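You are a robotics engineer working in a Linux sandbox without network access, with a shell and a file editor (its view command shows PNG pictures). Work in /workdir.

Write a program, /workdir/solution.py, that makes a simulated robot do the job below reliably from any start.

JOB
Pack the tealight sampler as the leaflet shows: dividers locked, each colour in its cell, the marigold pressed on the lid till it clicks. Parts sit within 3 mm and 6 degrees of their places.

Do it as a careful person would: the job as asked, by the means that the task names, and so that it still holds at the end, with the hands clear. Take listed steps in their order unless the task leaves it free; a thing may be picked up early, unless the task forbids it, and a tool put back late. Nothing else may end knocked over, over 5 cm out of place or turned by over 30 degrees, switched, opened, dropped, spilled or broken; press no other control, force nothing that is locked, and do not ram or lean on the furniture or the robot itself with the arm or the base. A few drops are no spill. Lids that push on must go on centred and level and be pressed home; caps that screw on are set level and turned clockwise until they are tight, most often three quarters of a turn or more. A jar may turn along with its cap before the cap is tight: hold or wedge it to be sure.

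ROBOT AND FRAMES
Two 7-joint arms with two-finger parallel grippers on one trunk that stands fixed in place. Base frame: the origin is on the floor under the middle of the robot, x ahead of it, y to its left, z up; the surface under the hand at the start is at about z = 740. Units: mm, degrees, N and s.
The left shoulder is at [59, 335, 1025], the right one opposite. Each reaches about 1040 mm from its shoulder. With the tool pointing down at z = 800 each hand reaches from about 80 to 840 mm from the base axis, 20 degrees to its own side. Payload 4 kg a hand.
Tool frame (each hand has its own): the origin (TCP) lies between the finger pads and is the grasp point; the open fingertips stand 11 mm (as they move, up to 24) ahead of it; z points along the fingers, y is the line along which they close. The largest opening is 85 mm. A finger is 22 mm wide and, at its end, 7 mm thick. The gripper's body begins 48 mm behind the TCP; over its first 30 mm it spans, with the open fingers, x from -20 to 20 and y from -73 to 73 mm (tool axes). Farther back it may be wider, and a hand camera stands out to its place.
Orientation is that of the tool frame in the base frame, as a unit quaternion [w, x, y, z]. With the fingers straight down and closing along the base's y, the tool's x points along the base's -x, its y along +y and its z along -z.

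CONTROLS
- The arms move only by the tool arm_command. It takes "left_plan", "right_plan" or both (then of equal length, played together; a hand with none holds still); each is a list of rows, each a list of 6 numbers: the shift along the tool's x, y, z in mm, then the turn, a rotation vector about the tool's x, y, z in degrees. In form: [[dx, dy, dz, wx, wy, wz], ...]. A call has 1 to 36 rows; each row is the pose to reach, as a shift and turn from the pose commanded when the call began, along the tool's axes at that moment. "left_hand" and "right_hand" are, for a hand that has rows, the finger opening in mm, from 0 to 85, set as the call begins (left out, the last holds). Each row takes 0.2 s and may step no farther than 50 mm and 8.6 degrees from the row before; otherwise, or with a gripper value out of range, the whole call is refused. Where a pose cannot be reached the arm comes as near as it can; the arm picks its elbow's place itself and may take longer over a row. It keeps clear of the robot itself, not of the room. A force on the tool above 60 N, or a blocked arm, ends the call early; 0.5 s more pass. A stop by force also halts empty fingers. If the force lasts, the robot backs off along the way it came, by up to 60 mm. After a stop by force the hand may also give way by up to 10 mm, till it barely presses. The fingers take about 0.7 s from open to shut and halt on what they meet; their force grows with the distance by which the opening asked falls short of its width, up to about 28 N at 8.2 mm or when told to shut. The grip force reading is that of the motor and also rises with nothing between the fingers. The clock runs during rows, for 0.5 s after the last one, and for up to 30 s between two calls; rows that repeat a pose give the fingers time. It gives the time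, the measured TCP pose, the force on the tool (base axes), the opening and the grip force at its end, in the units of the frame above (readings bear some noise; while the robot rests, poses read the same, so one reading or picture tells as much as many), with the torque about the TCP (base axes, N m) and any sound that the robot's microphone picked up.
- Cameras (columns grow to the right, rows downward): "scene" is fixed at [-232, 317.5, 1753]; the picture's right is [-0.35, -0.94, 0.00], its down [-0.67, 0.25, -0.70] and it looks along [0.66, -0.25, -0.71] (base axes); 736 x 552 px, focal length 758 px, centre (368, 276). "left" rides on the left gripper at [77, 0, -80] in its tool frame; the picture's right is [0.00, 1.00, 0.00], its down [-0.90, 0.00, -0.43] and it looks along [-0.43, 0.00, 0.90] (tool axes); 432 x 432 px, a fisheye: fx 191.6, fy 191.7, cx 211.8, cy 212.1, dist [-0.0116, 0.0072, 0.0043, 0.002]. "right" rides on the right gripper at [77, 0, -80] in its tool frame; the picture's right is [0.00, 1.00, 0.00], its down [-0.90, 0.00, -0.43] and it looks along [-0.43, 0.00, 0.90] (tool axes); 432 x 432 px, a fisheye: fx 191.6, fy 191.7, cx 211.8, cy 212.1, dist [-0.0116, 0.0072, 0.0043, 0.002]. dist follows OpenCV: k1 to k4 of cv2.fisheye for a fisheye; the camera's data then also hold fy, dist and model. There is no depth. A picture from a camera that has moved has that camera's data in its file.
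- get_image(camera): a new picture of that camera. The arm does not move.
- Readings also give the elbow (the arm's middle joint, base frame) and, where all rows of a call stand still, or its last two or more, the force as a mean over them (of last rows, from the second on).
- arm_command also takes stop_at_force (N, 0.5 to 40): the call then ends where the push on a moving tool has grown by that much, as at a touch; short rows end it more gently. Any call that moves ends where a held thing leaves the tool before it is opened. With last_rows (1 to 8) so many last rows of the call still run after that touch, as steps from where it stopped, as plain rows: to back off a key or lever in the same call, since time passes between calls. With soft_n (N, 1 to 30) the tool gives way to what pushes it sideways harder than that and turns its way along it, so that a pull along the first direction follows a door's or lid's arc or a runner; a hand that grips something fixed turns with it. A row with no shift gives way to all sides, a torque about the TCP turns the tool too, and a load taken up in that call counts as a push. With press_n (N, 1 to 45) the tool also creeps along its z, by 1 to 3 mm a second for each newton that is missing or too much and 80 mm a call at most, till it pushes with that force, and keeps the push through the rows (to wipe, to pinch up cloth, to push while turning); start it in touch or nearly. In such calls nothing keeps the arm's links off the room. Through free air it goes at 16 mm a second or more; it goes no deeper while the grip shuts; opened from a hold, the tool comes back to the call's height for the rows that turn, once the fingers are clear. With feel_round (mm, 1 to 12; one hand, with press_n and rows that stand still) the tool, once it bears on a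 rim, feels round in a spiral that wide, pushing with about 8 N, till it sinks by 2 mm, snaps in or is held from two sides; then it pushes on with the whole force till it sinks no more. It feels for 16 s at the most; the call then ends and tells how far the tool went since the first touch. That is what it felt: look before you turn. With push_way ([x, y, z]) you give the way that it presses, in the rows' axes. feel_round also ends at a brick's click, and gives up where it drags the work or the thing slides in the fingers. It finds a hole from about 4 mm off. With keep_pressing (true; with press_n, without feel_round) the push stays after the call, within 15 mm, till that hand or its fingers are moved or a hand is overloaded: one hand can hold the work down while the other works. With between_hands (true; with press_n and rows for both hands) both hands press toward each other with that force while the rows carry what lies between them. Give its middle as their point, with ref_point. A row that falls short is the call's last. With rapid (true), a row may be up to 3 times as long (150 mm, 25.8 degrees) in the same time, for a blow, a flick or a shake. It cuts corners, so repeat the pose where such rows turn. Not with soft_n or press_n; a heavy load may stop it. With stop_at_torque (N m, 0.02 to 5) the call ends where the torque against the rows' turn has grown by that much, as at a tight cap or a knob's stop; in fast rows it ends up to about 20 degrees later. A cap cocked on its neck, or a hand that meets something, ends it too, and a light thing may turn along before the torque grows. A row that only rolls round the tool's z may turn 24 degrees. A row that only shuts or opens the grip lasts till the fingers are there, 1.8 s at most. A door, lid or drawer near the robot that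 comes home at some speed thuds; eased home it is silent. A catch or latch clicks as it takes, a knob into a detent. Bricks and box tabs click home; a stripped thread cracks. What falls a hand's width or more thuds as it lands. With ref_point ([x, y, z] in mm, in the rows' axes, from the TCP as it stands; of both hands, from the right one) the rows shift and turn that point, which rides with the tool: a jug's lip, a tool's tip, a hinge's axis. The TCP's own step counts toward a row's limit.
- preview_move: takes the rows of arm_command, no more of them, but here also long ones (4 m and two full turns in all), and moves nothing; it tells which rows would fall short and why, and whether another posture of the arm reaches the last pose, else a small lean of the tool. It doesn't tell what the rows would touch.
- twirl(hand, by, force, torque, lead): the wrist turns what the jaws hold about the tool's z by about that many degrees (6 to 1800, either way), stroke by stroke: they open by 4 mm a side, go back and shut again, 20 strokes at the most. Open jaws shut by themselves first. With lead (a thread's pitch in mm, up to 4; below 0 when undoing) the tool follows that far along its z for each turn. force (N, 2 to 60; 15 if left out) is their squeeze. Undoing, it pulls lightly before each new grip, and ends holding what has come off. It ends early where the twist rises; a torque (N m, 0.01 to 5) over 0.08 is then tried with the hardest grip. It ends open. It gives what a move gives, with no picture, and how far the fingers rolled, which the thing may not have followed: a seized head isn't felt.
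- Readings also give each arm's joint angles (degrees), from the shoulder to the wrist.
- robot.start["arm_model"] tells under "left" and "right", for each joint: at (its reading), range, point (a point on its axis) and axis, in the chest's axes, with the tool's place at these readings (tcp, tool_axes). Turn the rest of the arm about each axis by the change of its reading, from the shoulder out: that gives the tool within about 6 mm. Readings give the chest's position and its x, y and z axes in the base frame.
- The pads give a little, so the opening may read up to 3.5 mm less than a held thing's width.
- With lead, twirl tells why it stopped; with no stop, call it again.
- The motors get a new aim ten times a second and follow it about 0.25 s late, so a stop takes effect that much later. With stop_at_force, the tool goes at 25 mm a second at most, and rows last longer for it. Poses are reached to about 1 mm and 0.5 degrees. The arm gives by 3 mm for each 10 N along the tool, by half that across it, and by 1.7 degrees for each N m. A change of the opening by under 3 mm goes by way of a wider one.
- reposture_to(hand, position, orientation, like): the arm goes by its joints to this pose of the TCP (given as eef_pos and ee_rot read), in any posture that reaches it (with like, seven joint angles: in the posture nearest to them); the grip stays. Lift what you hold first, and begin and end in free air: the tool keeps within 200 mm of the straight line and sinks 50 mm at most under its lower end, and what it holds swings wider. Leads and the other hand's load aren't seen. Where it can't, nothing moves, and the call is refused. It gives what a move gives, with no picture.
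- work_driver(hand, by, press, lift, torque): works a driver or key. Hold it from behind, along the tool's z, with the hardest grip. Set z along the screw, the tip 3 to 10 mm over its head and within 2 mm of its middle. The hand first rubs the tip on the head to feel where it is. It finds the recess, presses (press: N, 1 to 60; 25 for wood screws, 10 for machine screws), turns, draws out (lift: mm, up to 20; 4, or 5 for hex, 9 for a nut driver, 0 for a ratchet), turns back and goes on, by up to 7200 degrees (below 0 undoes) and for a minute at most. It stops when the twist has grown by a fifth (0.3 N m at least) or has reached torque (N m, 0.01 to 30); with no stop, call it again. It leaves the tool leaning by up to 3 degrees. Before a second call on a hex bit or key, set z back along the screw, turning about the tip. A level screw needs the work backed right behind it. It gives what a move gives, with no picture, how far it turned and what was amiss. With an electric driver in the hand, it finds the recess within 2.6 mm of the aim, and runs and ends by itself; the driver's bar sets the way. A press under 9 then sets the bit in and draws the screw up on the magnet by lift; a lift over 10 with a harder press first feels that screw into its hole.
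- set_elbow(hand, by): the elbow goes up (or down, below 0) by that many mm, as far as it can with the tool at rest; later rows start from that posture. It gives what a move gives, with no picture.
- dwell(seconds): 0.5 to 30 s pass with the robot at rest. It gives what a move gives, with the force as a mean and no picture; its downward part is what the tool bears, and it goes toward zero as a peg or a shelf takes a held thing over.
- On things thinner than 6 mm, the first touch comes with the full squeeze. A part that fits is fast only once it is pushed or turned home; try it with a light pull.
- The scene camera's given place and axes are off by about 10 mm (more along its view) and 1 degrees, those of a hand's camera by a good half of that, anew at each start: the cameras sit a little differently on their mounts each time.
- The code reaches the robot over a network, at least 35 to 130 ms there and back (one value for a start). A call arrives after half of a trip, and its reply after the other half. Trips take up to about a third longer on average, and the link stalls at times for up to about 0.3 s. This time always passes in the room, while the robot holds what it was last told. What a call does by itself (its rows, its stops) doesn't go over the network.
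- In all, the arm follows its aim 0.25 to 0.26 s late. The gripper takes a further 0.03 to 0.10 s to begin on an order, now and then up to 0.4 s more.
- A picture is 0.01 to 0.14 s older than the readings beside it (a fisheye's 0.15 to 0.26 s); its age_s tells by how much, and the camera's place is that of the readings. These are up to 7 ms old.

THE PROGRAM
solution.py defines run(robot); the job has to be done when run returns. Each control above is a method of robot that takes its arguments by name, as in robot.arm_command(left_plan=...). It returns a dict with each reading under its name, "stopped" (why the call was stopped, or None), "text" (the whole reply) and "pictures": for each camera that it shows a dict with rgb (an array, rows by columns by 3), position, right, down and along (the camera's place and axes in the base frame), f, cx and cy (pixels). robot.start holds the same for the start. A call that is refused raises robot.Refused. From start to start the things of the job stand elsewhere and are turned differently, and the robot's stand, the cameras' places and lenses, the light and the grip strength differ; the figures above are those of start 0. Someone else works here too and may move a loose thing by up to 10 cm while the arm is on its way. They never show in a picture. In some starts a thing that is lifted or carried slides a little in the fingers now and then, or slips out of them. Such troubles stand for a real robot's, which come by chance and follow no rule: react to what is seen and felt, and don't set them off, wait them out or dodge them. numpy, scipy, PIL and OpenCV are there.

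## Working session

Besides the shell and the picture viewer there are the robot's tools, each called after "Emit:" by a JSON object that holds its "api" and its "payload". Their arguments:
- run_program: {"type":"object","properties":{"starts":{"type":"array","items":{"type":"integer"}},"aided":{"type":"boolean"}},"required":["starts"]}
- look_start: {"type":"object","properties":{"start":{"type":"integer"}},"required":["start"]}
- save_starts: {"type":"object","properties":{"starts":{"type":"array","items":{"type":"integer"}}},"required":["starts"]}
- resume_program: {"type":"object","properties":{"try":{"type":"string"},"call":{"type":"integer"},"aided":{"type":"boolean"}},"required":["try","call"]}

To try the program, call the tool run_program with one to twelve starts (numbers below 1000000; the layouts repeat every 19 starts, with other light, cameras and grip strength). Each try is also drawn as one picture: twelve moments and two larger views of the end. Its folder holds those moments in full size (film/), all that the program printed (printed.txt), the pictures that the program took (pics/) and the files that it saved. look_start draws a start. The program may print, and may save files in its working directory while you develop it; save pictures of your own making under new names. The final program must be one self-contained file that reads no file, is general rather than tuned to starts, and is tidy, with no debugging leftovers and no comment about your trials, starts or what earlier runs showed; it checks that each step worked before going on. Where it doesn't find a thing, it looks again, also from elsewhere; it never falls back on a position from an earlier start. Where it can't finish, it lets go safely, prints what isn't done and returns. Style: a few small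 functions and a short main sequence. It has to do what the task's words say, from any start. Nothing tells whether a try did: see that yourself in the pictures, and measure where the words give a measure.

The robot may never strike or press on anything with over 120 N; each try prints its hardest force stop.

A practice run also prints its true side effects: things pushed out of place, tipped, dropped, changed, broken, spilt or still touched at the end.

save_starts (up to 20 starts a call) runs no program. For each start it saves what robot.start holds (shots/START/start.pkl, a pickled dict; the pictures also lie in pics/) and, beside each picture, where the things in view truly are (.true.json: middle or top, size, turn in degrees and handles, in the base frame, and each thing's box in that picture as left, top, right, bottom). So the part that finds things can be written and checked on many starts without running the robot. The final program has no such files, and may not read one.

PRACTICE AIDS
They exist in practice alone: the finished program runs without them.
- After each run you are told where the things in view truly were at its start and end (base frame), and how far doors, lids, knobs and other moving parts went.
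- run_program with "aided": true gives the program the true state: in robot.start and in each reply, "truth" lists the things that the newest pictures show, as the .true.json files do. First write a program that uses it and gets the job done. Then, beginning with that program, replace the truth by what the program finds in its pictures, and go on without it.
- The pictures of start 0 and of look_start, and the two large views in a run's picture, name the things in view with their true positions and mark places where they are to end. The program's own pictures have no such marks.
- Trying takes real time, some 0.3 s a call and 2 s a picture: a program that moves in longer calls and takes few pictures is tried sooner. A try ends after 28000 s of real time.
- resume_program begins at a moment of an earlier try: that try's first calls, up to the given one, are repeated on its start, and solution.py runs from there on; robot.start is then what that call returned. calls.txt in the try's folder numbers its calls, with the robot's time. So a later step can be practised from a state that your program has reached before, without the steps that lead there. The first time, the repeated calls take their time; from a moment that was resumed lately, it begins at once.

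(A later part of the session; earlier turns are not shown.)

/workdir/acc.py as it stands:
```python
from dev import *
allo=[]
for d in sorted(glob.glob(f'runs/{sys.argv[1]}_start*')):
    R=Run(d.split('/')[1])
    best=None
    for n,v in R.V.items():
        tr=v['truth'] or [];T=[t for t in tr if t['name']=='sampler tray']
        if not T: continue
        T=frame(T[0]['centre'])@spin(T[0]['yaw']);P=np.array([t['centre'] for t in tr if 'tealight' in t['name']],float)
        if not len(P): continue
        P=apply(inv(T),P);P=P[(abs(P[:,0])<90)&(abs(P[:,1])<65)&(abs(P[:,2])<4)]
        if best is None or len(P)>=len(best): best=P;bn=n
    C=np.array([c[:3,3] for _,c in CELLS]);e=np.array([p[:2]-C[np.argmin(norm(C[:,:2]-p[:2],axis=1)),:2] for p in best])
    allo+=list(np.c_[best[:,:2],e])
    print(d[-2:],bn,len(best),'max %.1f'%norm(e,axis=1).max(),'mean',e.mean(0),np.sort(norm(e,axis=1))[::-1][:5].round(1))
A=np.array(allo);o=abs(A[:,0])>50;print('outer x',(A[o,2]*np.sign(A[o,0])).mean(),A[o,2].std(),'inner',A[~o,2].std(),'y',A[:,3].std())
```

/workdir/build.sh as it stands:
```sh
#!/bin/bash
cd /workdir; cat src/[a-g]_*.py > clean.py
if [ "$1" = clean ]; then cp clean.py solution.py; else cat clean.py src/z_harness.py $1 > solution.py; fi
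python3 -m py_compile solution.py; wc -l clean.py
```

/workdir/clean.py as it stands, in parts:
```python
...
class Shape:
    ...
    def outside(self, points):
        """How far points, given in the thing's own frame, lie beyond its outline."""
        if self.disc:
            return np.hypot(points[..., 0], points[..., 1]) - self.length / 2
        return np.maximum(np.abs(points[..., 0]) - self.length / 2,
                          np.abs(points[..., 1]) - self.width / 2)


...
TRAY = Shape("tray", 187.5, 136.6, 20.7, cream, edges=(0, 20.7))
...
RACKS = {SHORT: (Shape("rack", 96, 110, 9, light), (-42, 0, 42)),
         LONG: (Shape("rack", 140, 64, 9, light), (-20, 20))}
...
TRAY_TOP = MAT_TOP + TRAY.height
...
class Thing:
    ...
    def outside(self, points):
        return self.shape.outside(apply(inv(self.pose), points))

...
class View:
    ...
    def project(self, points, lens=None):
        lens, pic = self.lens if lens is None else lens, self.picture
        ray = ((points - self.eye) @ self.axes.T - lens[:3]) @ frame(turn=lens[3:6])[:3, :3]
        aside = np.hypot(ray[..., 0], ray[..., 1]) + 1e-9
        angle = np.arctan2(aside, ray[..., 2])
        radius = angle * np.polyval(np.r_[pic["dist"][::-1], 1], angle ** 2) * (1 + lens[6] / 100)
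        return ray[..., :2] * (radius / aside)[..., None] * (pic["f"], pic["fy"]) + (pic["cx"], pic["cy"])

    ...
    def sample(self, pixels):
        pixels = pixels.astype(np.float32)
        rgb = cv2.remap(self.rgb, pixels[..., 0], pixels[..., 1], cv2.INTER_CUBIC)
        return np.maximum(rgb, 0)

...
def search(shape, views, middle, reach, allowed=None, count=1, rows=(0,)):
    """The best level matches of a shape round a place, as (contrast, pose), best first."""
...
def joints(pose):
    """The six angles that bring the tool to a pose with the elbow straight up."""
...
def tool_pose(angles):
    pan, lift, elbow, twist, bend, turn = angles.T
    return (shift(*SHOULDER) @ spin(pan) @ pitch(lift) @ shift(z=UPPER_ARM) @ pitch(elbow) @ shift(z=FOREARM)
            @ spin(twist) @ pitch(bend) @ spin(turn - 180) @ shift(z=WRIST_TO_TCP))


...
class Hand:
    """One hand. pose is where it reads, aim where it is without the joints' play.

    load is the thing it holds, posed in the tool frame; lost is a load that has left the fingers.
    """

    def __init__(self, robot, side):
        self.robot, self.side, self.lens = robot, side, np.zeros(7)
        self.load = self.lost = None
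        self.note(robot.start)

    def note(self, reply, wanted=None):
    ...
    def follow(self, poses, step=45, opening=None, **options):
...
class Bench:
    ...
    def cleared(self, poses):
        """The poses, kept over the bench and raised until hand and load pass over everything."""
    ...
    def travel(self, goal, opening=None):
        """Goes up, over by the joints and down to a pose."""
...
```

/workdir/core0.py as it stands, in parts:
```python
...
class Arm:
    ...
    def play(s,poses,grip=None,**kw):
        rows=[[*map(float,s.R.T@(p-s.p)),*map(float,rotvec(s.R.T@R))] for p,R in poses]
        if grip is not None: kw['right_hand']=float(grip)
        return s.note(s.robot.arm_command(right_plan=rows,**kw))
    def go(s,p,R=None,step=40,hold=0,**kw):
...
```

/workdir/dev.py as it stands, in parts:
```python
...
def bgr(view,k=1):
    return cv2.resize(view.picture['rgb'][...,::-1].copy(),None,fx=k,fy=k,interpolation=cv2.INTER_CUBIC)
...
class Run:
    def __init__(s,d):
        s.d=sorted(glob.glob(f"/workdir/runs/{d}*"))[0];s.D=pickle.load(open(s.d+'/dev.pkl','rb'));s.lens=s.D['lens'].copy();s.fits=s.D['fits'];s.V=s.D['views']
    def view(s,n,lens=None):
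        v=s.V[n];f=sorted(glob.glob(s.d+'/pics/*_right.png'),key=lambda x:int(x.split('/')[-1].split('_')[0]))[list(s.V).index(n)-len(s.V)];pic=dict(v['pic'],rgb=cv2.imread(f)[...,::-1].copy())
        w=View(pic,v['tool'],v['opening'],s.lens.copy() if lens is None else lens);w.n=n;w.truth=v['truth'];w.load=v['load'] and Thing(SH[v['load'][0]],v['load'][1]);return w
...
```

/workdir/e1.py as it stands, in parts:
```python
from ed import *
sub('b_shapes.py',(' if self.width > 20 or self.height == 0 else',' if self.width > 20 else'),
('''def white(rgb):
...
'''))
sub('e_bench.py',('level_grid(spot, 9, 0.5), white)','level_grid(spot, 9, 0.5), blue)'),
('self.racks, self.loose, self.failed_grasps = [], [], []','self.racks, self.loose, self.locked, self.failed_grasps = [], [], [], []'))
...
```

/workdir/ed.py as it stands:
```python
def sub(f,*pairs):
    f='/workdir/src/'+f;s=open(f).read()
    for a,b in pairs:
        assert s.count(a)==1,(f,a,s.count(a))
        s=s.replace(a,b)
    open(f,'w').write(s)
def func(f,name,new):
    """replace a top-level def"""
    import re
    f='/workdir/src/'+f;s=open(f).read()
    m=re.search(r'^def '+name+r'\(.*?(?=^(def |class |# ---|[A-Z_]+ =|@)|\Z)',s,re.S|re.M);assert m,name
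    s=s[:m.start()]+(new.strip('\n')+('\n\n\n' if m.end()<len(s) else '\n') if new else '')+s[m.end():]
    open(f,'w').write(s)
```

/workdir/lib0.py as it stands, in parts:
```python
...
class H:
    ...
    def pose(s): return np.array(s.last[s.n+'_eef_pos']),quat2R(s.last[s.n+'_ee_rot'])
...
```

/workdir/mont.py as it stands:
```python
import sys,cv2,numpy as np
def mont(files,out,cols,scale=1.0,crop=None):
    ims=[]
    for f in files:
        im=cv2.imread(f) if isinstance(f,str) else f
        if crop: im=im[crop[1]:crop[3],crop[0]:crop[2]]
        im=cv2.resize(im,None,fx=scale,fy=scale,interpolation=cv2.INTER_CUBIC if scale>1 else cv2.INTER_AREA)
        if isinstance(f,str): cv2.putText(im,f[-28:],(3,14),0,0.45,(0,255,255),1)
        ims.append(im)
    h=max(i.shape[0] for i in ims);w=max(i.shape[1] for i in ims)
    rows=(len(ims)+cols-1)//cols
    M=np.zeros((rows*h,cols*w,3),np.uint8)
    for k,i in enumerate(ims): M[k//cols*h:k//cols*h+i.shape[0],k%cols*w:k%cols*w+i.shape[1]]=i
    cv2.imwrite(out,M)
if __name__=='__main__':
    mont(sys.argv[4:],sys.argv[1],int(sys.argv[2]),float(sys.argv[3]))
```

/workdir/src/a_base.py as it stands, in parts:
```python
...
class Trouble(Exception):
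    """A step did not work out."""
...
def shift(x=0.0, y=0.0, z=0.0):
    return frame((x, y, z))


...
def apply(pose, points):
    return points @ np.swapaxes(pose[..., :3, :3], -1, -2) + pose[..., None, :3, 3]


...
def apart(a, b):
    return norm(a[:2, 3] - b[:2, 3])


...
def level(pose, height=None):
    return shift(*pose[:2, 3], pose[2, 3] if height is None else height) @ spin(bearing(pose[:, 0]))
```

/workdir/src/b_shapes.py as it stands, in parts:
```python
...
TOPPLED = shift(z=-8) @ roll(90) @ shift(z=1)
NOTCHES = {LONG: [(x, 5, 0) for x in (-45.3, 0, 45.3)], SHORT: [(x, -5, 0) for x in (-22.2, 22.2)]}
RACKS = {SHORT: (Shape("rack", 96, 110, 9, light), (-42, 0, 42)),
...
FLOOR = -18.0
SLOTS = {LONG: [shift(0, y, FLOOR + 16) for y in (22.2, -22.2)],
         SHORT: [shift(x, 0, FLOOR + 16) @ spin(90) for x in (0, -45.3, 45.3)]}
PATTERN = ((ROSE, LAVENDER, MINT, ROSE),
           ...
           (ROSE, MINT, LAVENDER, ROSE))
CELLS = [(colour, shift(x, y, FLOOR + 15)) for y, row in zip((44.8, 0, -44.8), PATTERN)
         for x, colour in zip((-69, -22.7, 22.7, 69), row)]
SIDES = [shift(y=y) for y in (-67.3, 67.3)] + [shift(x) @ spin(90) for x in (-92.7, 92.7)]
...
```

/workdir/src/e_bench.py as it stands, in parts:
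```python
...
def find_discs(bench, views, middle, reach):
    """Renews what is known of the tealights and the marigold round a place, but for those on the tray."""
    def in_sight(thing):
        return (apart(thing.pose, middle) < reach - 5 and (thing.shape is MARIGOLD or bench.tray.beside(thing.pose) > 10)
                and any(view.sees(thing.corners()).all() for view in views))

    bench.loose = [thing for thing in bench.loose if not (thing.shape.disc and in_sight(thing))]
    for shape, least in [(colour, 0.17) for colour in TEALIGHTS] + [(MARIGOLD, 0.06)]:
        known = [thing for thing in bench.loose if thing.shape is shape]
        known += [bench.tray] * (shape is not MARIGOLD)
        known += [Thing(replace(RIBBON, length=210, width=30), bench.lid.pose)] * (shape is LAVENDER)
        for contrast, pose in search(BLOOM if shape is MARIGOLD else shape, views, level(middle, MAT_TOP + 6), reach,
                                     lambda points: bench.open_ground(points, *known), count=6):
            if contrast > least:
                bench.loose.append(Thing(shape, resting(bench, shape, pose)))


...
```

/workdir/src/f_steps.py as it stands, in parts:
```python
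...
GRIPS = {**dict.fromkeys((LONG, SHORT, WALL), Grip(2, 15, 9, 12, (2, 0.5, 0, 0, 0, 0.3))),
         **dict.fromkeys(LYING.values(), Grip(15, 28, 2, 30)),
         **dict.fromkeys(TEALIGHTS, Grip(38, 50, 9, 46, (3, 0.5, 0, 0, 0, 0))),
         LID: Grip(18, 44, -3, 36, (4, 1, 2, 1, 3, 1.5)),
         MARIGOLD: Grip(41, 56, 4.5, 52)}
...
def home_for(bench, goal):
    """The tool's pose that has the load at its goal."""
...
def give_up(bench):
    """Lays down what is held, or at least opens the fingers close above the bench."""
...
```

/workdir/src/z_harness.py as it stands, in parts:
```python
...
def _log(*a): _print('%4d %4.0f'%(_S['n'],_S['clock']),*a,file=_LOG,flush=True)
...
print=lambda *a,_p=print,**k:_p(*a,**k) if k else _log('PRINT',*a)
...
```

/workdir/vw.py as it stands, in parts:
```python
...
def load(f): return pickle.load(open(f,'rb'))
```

View /workdir/m.png

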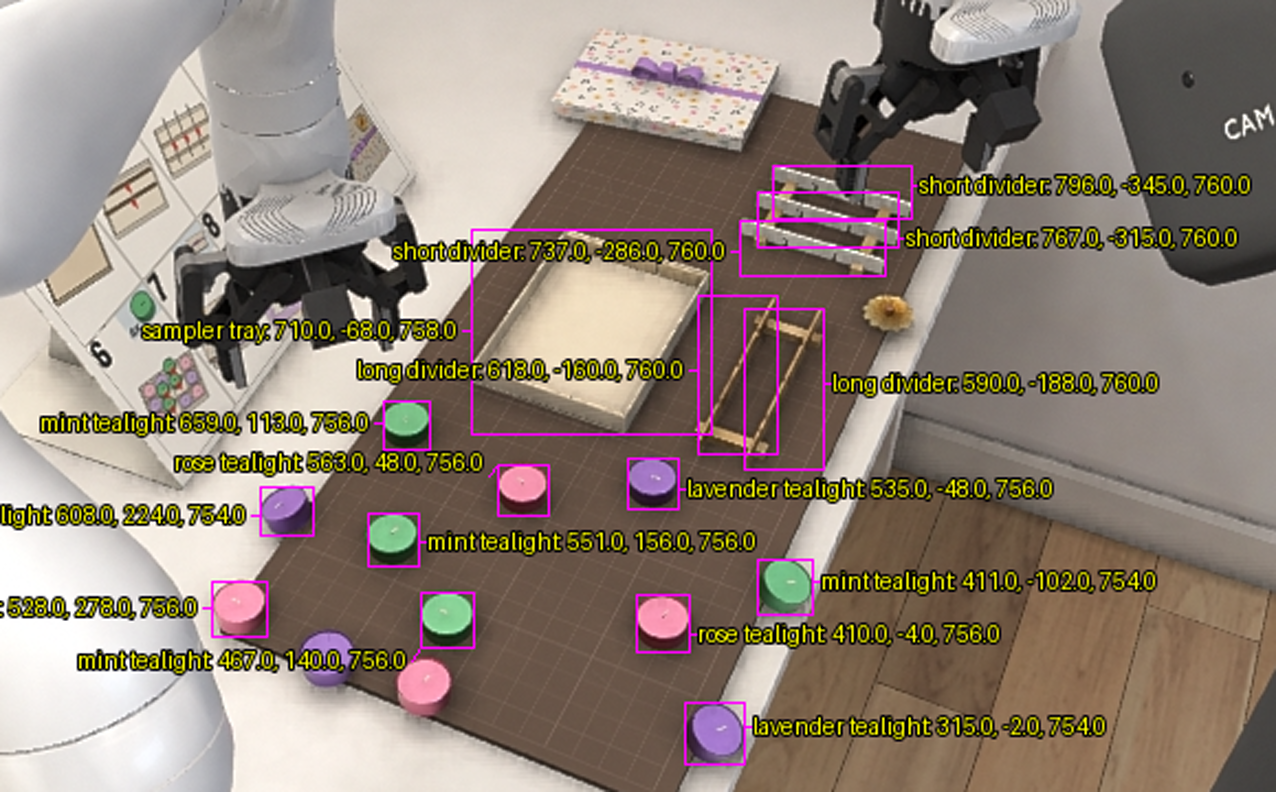

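```bash
cd /workdir; cat > t19.py <<'E'
from dev import *
R=Run('028_start48')
F=[f for f in R.fits if f['who']=='measure_tray'];print(len(F))
ims=[]
for f in (F[4],F[-1]):
    v=R.view(f['views'][0]);T=f['out']
    xs=np.arange(-100,100,0.25);ys=np.arange(75,-75,-0.25)
    G=apply(T,np.stack(np.broadcast_arrays(xs[None],ys[:,None],-2.),-1))
    im=v.sample(v.project(G)).clip(0,255).astype(np.uint8)[...,::-1].copy()
    for x in (-89,-92,89,92,-45,45): cv2.line(im,(int((x+100)*4),0),(int((x+100)*4),20),(0,0,255));cv2.line(im,(int((x+100)*4),290),(int((x+100)*4),310),(0,0,255))
    ims.append(im);print(apply(inv(T),v.eye[None]))
mont(ims,'m.png',2,1)
E
python3 t19.py; cat >> acc.py <<'E'
print('outer |x|',np.percentile(abs(A[o,0]),(0,5,25,50,75,95,100)),'inner',np.percentile(abs(A[~o,0]),(0,5,50,95,100)));y=abs(A[:,1]);print('y',np.percentile(y[y>20],(0,5,25,50,75,95,100)))
E
python3 acc.py 028 | tail -2
```

```text
18
[[ -1.7    1.87 190.03]]
[[ -1.42  -1.32 190.72]]
outer |x| [66.2  67.18 68.06 68.79 69.4  70.21 71.03] inner [19.84 20.87 22.71 24.04 25.16]
y [41.52 42.8  43.82 44.52 45.24 46.59 47.59]
```

View /workdir/m.png

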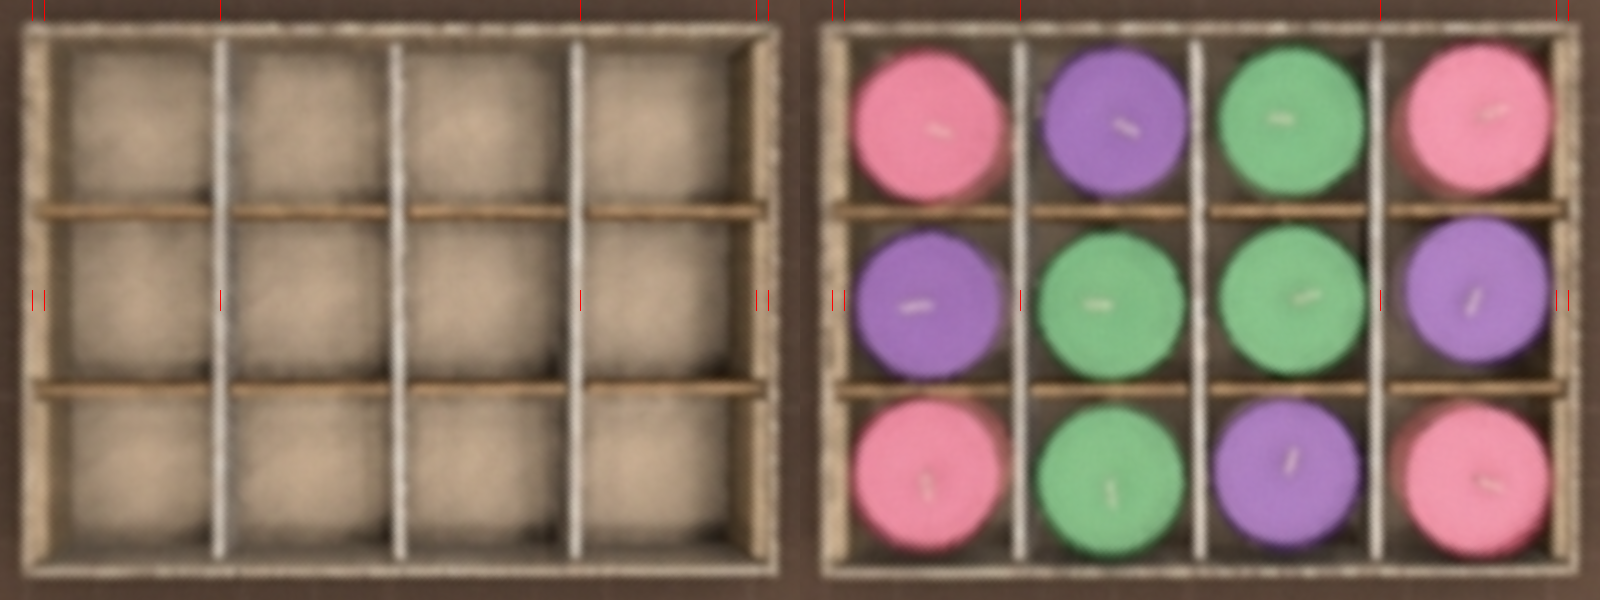

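```bash
cd /workdir; cat > p.py <<'E'
from ed import *
sub('b_shapes.py',("(-45.3, 0, 45.3)]","(-45, 0, 45)]"),("(-22.2, 22.2)]","(-22.5, 22.5)]"),("(22.2, -22.2)]","(22.5, -22.5)]"),("(0, -45.3, 45.3)","(0, -45, 45)"),("(44.8, 0, -44.8)","(45, 0, -45)"),("(-69, -22.7, 22.7, 69)","(-67.5, -22.5, 22.5, 67.5)"))
E
python3 p.py; for d in runs/028*; do echo $d; tac $d/log.txt | sed '/STEP press_marigold/q' | tac | grep -a -A3 "still_there lid" | grep -av "PRINT\|NOTE"| cut -c1-130; done; python3 - <<'E'
from dev import *
R=Run('028_start43')
for c in R.D['calls']:
    if c[0] in (376,377,378,411,412,413): print(c[0],c[3]['right_eef_pos'],c[3]['right_force'],c[3]['text'][-330:] if c[0]==378 else '')
print([n for n in R.V if n>355])
E
```

```text
runs/028_start38
 379  689   fit still_there lid q0.87 [710 -71 770 135   0] d [ 0.5  0.5 -0. ]  
 381  692    HEARD snap 
 381  692   touch 3 left 0.5 stopped err [-0.5  0.3 -0.5 -0.2 -0.   0.1] gap 40.7 q [ 0 57  0 64 -1]
runs/028_start41
 368  686   fit still_there lid q0.99 [ 497 -415  770    8    0] d [-0.5 -0.4 -0.1]  
 370  689    HEARD snap 
 370  689   touch 3 left 2.1 stopped err [-0.1  0.8 -2.1 -0.3 -0.1 -0.2] gap 40.5 q [ 2 95 -2 43  4]
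runs/028_start43
 374  688   fit still_there lid q0.94 [ 484 -417  770   11    0] d [-1.   1.  -0.2]  
 376  692   touch 3 left -0.0 stopped err [-0.5  0.8  0.  -0.1  0.1  0. ] gap 40.8 q [ 8 99 -8 41 12]
 377  693    FORCE [-4.7, 0.3, 16.6]
 378  710    FORCE [-5.5, -2.3, 7.7]
--
 411  768   fit still_there lid q0.94 [ 485 -413  770   10    0] d [-0.3  1.  -0.2]  
 413  772    HEARD snap 
 413  772   touch 3 left 1.4 stopped err [ 0.4  0.7 -1.4 -0.3 -0.3  0.2] gap 41.4 q [ 1 98 -1 41  5]
runs/028_start44
 373  695   fit still_there lid q0.90 [ 427 -454  770   91    0] d [ 0.9 -0.   0.1]  
 375  699    HEARD snap 
 375  699   touch 3 left 1.3 stopped err [-0.1  0.7 -1.3  0.2 -0.  -0.1] gap 39.7 q [ -1 105   1  37   5]
runs/028_start45
 386  714   fit still_there lid q1.00 [682  36 770  64   0] d [-0.5 -0.   0. ]  
 388  718    HEARD snap 
 388  718   touch 3 left 0.9 stopped err [ 0.1  0.5 -0.9  0.3 -0.1  0. ] gap 40.7 q [ 12  40 -21  62  40]
runs/028_start46
 368  692   fit still_there lid q0.90 [691  92 770  -7   0] d [ 0.4 -0.6  0. ]  
 370  696    HEARD snap 
 370  696   touch 3 left 1.0 stopped err [ 0.1 -0.3 -1.   0.  -0.1 -0. ] gap 40.8 q [-8 39  8 74 -5]
runs/028_start47
 454  901   fit still_there lid q1.00 [714 -71 770 137   0] d [-0.6  0.9 -0.1]  
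 456  905    HEARD snap 
 456  905   touch 3 left -0.2 stopped err [0.1 0.2 0.3 0.4 0.  0.4] gap 39.6 q [ 16  65   0  29 -30]
runs/028_start48
 349  642   fit still_there lid q0.90 [506   2 770  91   0] d [ 0.3  0.1 -0. ]  
 351  646    HEARD snap 
 351  646   touch 3 left 0.6 stopped err [ 0.3 -0.7 -0.6  0.1  0.  -0.1] gap 40.0 q [  6  79  -6  52 -28]
runs/028_start49
 416  804   fit still_there lid q1.00 [734 -55 770 153   0] d [-0.3  0.7  0.1]  
 418  807   touch 3 left 2.0 stopped err [ 0.5 -0.  -2.  -0.2 -0.  -0.2] gap 41.0 q [  7  42  10  50 -38]
 419  809    HEARD snap 
 419  809    FORCE [-7.0, -4.1, 15.1]
runs/028_start50
 436  857   fit still_there lid q0.99 [ 518 -356  770    4    0] d [-0.1 -0.4 -0. ]  
 438  861    HEARD snap 
 438  861   touch 3 left 0.6 stopped err [-0.4  0.9 -0.6 -0.1 -0.   0. ] gap 40.8 q [-3 84  2 54 -9]
runs/028_start54
 362  664   fit still_there lid q0.91 [733 -43 770 138   0] d [-0.7  0.  -0. ]  
 364  667    HEARD snap 
 364  667   touch 3 left 0.3 stopped err [ 0.1 -0.3 -0.3  0.2  0.1  0.4] gap 40.6 q [ 26  83   5  26 -55]
runs/028_start55
 397  738   fit still_there lid q0.86 [714 -94 770 133   0] d [0.9 0.  0. ]  
 399  741   touch 3 left 1.9 stopped err [-0.1 -0.3 -2.  -0.3 -0.   0.1] gap 39.8 q [-17  41  25  61 -36]
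 400  743    HEARD snap 
 400  743    FORCE [-5.2, -3.1, 14.8]
376 [539.1, -368.5, 795.0] [-1.1, 0.1, 0.4] 
377 [539.9, -368.7, 793.9] [-4.7, 0.3, 16.6] 
378 [539.4, -365.8, 794.4] [-5.5, -2.3, 7.7] joint angles: [0.1, 41.1, 7.1, 98.3, -7.0, 41.3, 11.9]
right_elbow: [336.9, -333.6, 1341.1]
right joints allow a turn about the tool's z of: [230.0, -220.0]
the right tool went since the first touch: [-0.5, 2.9, 0.5]
chest position: [-0.4, 0.1, 1024.8]
chest axes: [[1.0, 0.0, 0.0003], [0.0, 1.0, -0.0001], [-0.0003, 0.0001, 1.0]]Traceback (most recent call last):
  File "<stdin>", line 4, in <module>
KeyError: 'right_eef_pos'
```

```bash
cd /workdir; python3 - <<'E'
from dev import *
R=Run('028_start43')
for c in R.D['calls']:
    if c[0] in (376,413): print(c[0],c[3]['right_eef_pos'],c[3]['right_force'])
ns=[n for n in R.V if n>360];print(ns)
ims=[]
for n in ns[:5]+ns[-6:]:
    im=bgr(R.view(n));cv2.putText(im,str(n),(3,14),0,.5,(0,255,255),1);ims.append(im)
mont(ims,'m.png',4,0.9)
E
```

```text
376 [539.1, -368.5, 795.0] [-1.1, 0.1, 0.4]
413 [539.8, -365.0, 796.6] [0.7, -0.4, 1.2]
[362, 364, 366, 368, 374, 385, 387, 389, 391, 394, 396, 399, 401, 403, 405, 411, 417]
```

View /workdir/m.png

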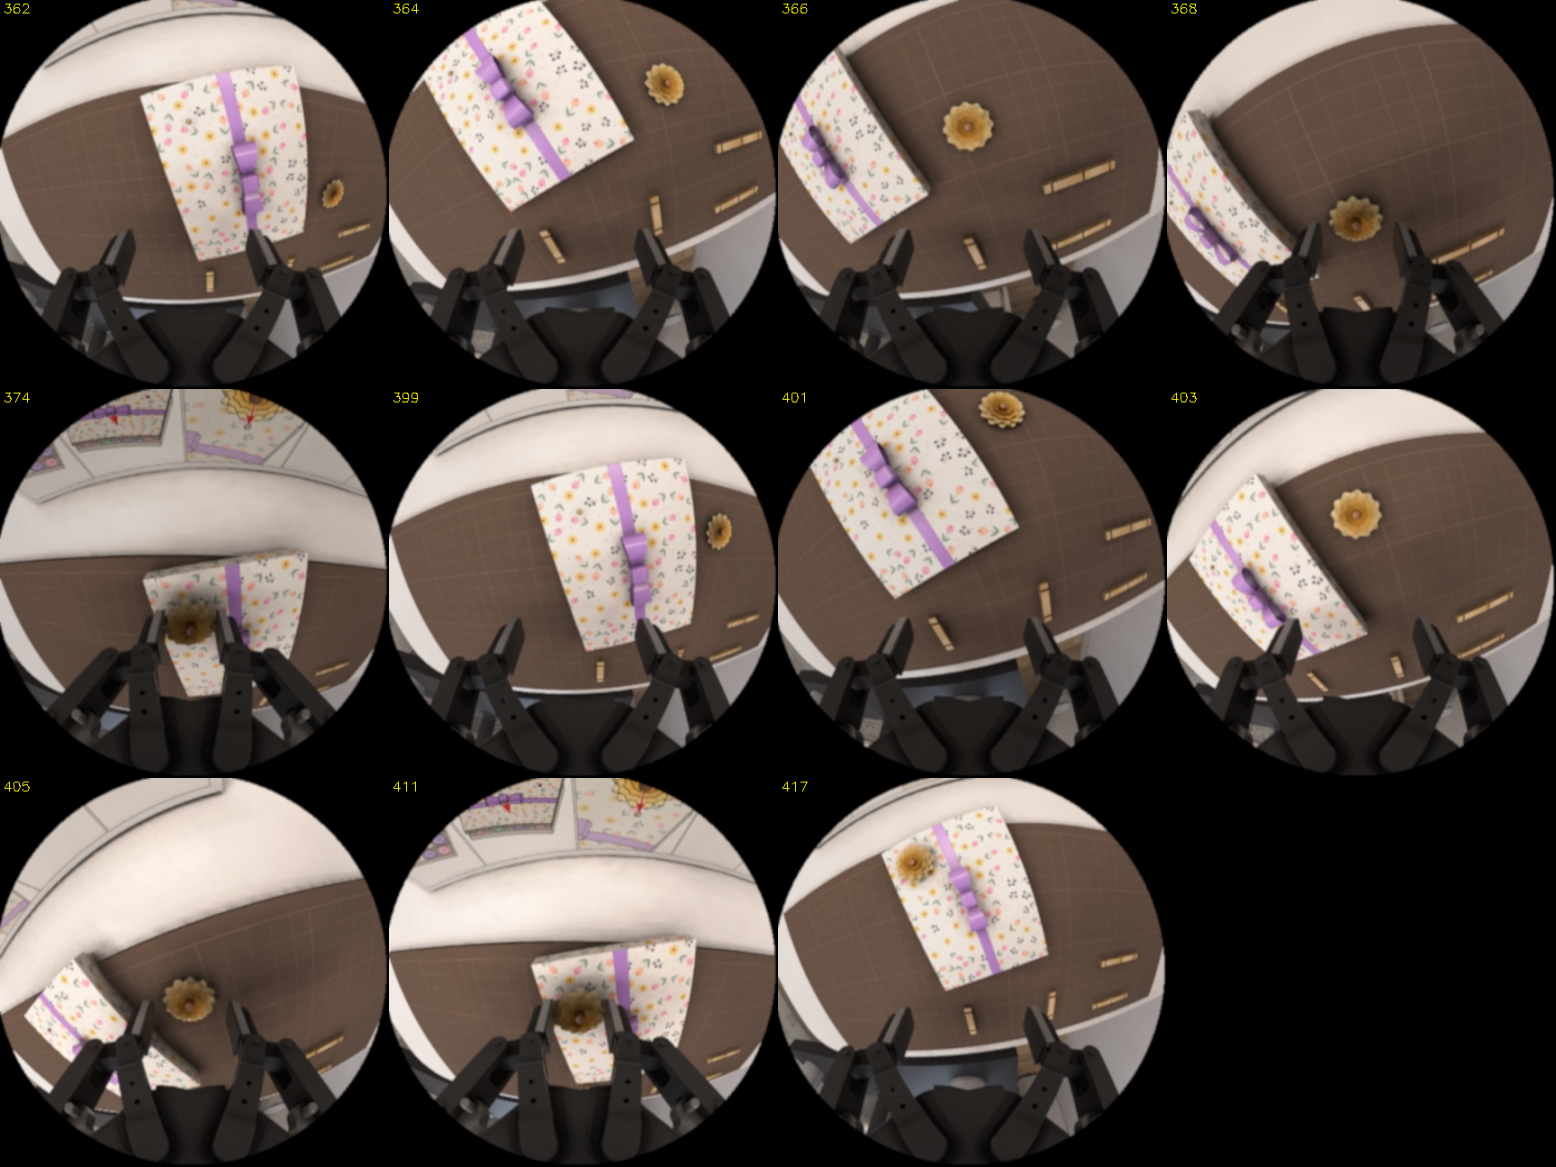

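```bash
cd /workdir; python3 - <<'E'
from dev import *
import re
ims=[]
for d in sorted(glob.glob('runs/0[12]*')):
    if not os.path.exists(d+'/dev.pkl') or not os.path.exists(d+'/log.txt'): continue
    L=[l for l in open(d+'/log.txt',errors='ignore') if 'TROUBLE' in l and 'left the fingers' in l]
    if not L: continue
    try: R=Run(d.split('/')[1]);C={c[0]:c for c in R.D['calls']}
    except Exception: continue
    for l in L:
        n=int(l.split()[0]);c=C[n];p=np.array(c[3]['right_eef_pos']);q=[C[k][3]['right_eef_pos'] for k in range(n-3,n) if 'right_eef_pos' in C[k][3]][-1]
        print(d[5:],n,l.split()[4:6],'went %.0f of %.0f'%(norm((p-q)[:2]),norm(c[2]['right_plan'][:3])),'z %.0f'%p[2],'dt %.1f'%(c[3]['clock']-C[n-1][3].get('clock',0)),(c[3]['stopped'] or '')[11:18])
        if d[5:8]=='028' and 'divider' not in l:
            m=[f['views'][0] for f in R.fits if f['who']=='measure_tray' and f['views'][0]>n][0];im=bgr(R.view(m));cv2.putText(im,d[-2:]+' '+l.split()[4],(3,14),0,.5,(0,255,255),1);ims.append(im)
R=Run('028_start50');ims.append(bgr(R.view([n for n in R.V if n>214][0])))
mont(ims,'m.png',3,1)
E
```

```text
022_start3 239 ['rose', 'tealight'] went 390 of 452 z 982 dt 4.0 row 17 
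024_start17 227 ['lavender', 'tealight'] went 170 of 240 z 825 dt 2.3 row 9 (
024_start17 330 ['mint', 'tealight'] went 273 of 436 z 828 dt 3.1 row 13 
024_start18 97 ['short', 'divider'] went 0 of 18 z 801 dt 1.3 
024_start7 41 ['long', 'divider'] went 1 of 137 z 831 dt 1.1 row 3 (
024_start9 80 ['short', 'divider'] went 1 of 18 z 800 dt 1.2 
026_start28 68 ['short', 'divider'] went 0 of 18 z 802 dt 1.2 
026_start30 53 ['long', 'divider'] went 2 of 18 z 802 dt 1.4 
027_start29 185 ['short', 'divider'] went 0 of 18 z 806 dt 1.1 
028_start47 52 ['long', 'divider'] went 143 of 193 z 830 dt 2.1 row 8 (
028_start47 113 ['short', 'divider'] went 212 of 219 z 828 dt 2.6 row 11 
028_start47 229 ['rose', 'tealight'] went 71 of 507 z 834 dt 2.4 row 9 (
028_start49 156 ['rose', 'tealight'] went 283 of 322 z 831 dt 3.1 row 13 
028_start49 306 ['mint', 'tealight'] went 279 of 293 z 827 dt 3.2 row 13 
028_start50 33 ['long', 'divider'] went 1 of 18 z 804 dt 1.4 
028_start50 352 ['mint', 'tealight'] went 308 of 357 z 826 dt 3.2 row 13 
028_start50 391 ['lid', 'left'] went 223 of 442 z 846 dt 2.8 row 11 
```

View /workdir/m.png

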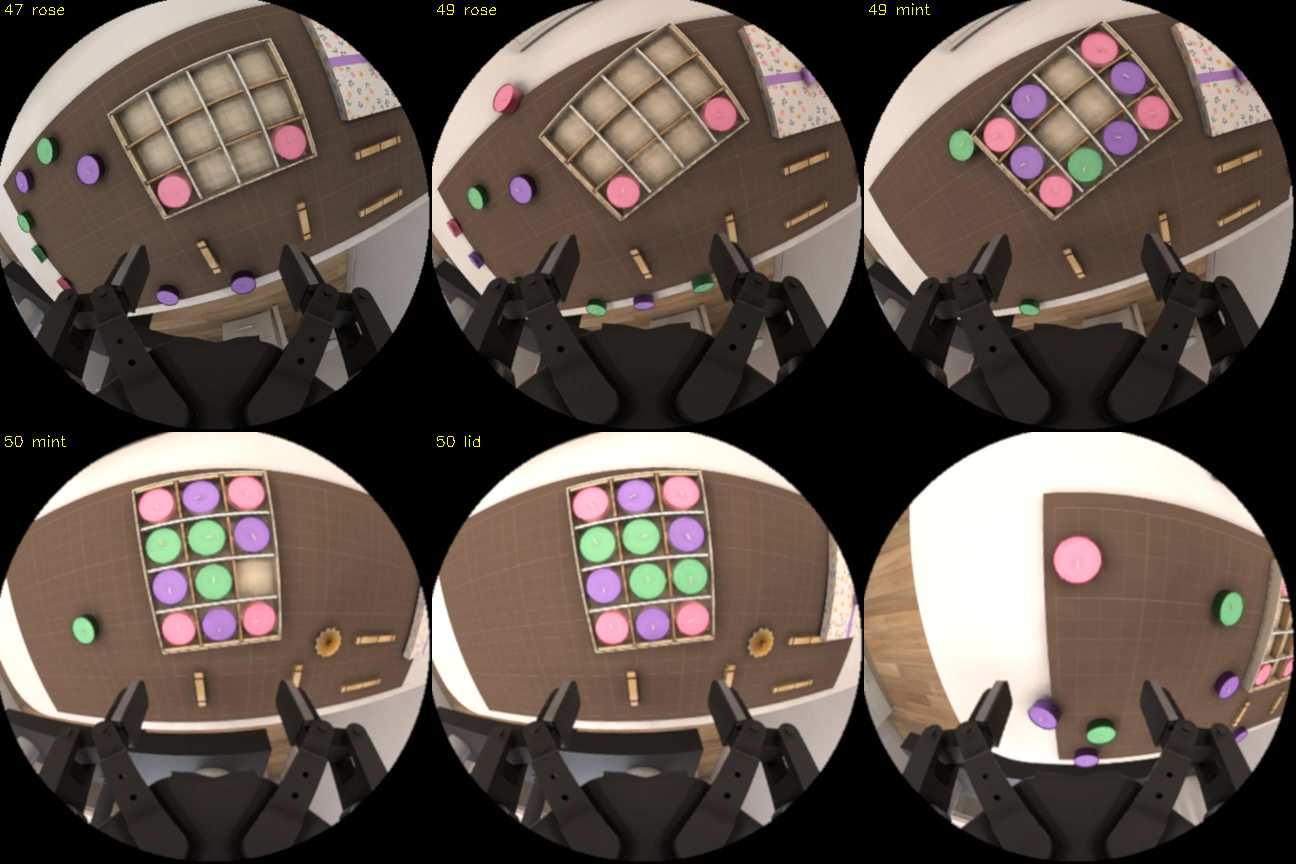

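```bash
cd /workdir; python3 - <<'E'
import re,glob,numpy as np
S={}
for f in sorted(glob.glob('runs/02[4-8]*/log.txt')):
    seen=set()
    for l in open(f,errors='ignore'):
        m=re.search(r"search ([a-z' ]+) (.*)",l)
        if m and m[1] not in seen:
            seen.add(m[1]);S.setdefault(m[1],[]).append((f[5:16],[float(x) for x in re.findall(r'(-?\d\.\d\d)\(',m[2])]))
for k,L in S.items():
    if 'tealight' in k: print(k,'4th',sorted((c[3],r[-2:]) for r,c in L)[:6],'5th',sorted((c[4],r[-2:]) for r,c in L)[-5:])
    elif 'marig' in k: print(k,sorted((c[0],r[-2:]) for r,c in L)[:6],sorted((c[1],r[-2:]) for r,c in L)[-5:])
    else: print(k,sorted((c[0],r[-2:]) for r,c in L)[:7])
E
cat > x7.py <<'E'
_hover=hover;_done=set()
def hover(bench,base,place,height):
    hand=bench.hand;key=place.tobytes()
    if key not in _done and hand.load.shape not in RACKS:
        _done.add(key)
        if rng.random()<(0.55 if hand.load.shape in TEALIGHTS else 1):
            a=bench.cleared(hand.aim);b=bench.cleared(shift(z=height)@home_for(bench,base.pose@place))
            J=joints(a),joints(b);D=max(apart(a,b),30)
            f=np.clip(1-rng.uniform(15,190)/D,0,1)
            def at(f):
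                T=tool_pose((J[0]+np.clip(f,0,1)*(J[1]-J[0]))[None])[0];T[2,3]=a[2,3]+f*(b[2,3]-a[2,3]);return bench.cleared(T)
            bench.travel(at(f-30/D));load=hand.load;hand.load=None
            hand.follow([at(f+30/D),at(f+30/D)],step=20,opening=GRIPS[load.shape].release+4)
            hand.lost=Thing(load.shape,hand.pose@load.pose)
            raise Trouble('injected drop %s f %.2f'%(load.shape.name,f))
    return _hover(bench,base,place,height)
_run0=_run
def _run(robot):
    global rng
    rng=np.random.default_rng(int(abs(robot.start['right_eef_pos'][0]*1000+robot.start['right_eef_pos'][2]*10+robot.start['right_force'][0]*1e4)))
    _run0(robot)
_p2=persist
def persist(step,bench,*a):
    try: _p2(step,bench,*a)
    except Trouble:
        if step is not fill_cell: raise
        _log('SKIP cell',a[0]);give_up(bench)
E
```

```text
mat [(0.18, '54'), (0.18, '7/'), (0.18, '7/'), (0.19, '11'), (0.19, '11'), (0.19, '46'), (0.2, '23')]
leaflet's foot [(0.07, '25'), (0.08, '44'), (0.12, '46'), (0.13, '21'), (0.13, '30'), (0.13, '33'), (0.14, '11')]
ribbon [(0.18, '28'), (0.2, '0/'), (0.2, '0/'), (0.2, '13'), (0.2, '13'), (0.2, '4/'), (0.2, '55')]
tray [(0.18, '23'), (0.19, '54'), (0.2, '33'), (0.2, '46'), (0.21, '1/'), (0.21, '11'), (0.21, '17')]
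short divider [(0.16, '46'), (0.18, '43'), (0.18, '45'), (0.18, '48'), (0.18, '49'), (0.19, '41'), (0.19, '44')]
long divider [(0.08, '19'), (0.11, '23'), (0.11, '46'), (0.11, '7/'), (0.11, '8/'), (0.12, '13'), (0.12, '29')]
rose tealight 4th [(0.21, '18'), (0.22, '25'), (0.22, '4/'), (0.25, '9/'), (0.25, '9/'), (0.26, '44')] 5th [(0.06, '4/'), (0.07, '13'), (0.07, '13'), (0.09, '33'), (0.09, '55')]
lavender tealight 4th [(0.31, '46'), (0.34, '13'), (0.34, '13'), (0.36, '55'), (0.37, '28'), (0.38, '0/')] 5th [(0.06, '9/'), (0.06, '9/'), (0.07, '18'), (0.08, '10'), (0.08, '10')]
mint tealight 4th [(0.31, '13'), (0.31, '13'), (0.34, '18'), (0.34, '55'), (0.35, '29'), (0.35, '54')] 5th [(0.01, '10'), (0.01, '25'), (0.01, '29'), (0.02, '23'), (0.02, '44')]
marigold [(0.1, '46'), (0.11, '32'), (0.12, '13'), (0.12, '13'), (0.12, '18'), (0.13, '38')] [(0.01, '55'), (0.01, '9/'), (0.01, '9/'), (0.02, '13'), (0.02, '22')]
fallen long divider [(0.06, '20'), (0.06, '23'), (0.06, '47'), (0.07, '32'), (0.08, '29'), (0.11, '19'), (0.12, '50')]
fallen short divider [(0.1, '26'), (0.13, '29'), (0.16, '23'), (0.23, '47'), (0.3, '32'), (0.51, '20')]
```

```bash
cd /workdir; python3 - <<'E'
from dev import *
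for d in sorted(glob.glob('runs/028*')):
    R=Run(d.split('/')[1]);F=[f for f in R.fits if f['who']=='measure_tray'];out=d[-2:]
    for f in (F[-10],F[-1]):
        v=R.view(f['views'][0]);tray=Thing(TRAY,f['out'])
        for c in TEALIGHTS[:3 if f is F[-1] else 1]:
            out+=' | '+' '.join('%.2f'%k for k,_ in search(c,[v],level(tray.pose,TRAY_TOP-3),130,lambda p:tray.outside(p)<10,count=5)[(2 if f is F[-10] else 3):])
    print(out)
E
cat > p.py <<'E'
from ed import *
sub('e_bench.py',("[(colour, 0.17) for colour","[(colour, 0.13) for colour"))
E
python3 p.py; ./build.sh x7.py
```

```text
38 | 0.37 0.00 0.00 | 0.37 0.01 | 0.43 0.01 | 0.38 0.00
41 | 0.39 0.00 0.00 | 0.38 0.01 | 0.46 0.00 | 0.41 0.00
43 | 0.32 0.00 0.00 | 0.36 0.01 | 0.45 0.00 | 0.39 0.00
44 | 0.32 0.00 0.00 | 0.31 0.00 | 0.43 0.03 | 0.39 0.00
45 | 0.37 0.00 0.00 | 0.37 0.01 | 0.44 0.00 | 0.41 0.00
46 | 0.38 0.00 0.00 | 0.37 0.01 | 0.47 0.00 | 0.39 0.00
47 | 0.39 0.00 0.00 | 0.39 0.01 | 0.44 0.00 | 0.40 0.00
48 | 0.41 0.00 0.00 | 0.41 0.01 | 0.42 0.00 | 0.39 0.00
49 | 0.46 0.44 0.00 | 0.43 0.01 | 0.43 0.00 | 0.40 0.00
50 | 0.37 0.33 0.01 | 0.25 0.01 | 0.41 0.01 | 0.38 0.00
54 | 0.35 0.00 0.00 | 0.34 0.01 | 0.42 0.02 | 0.36 0.00
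55 | 0.43 0.00 0.00 | 0.43 0.01 | 0.36 0.00 | 0.36 0.00
1326 clean.py
```

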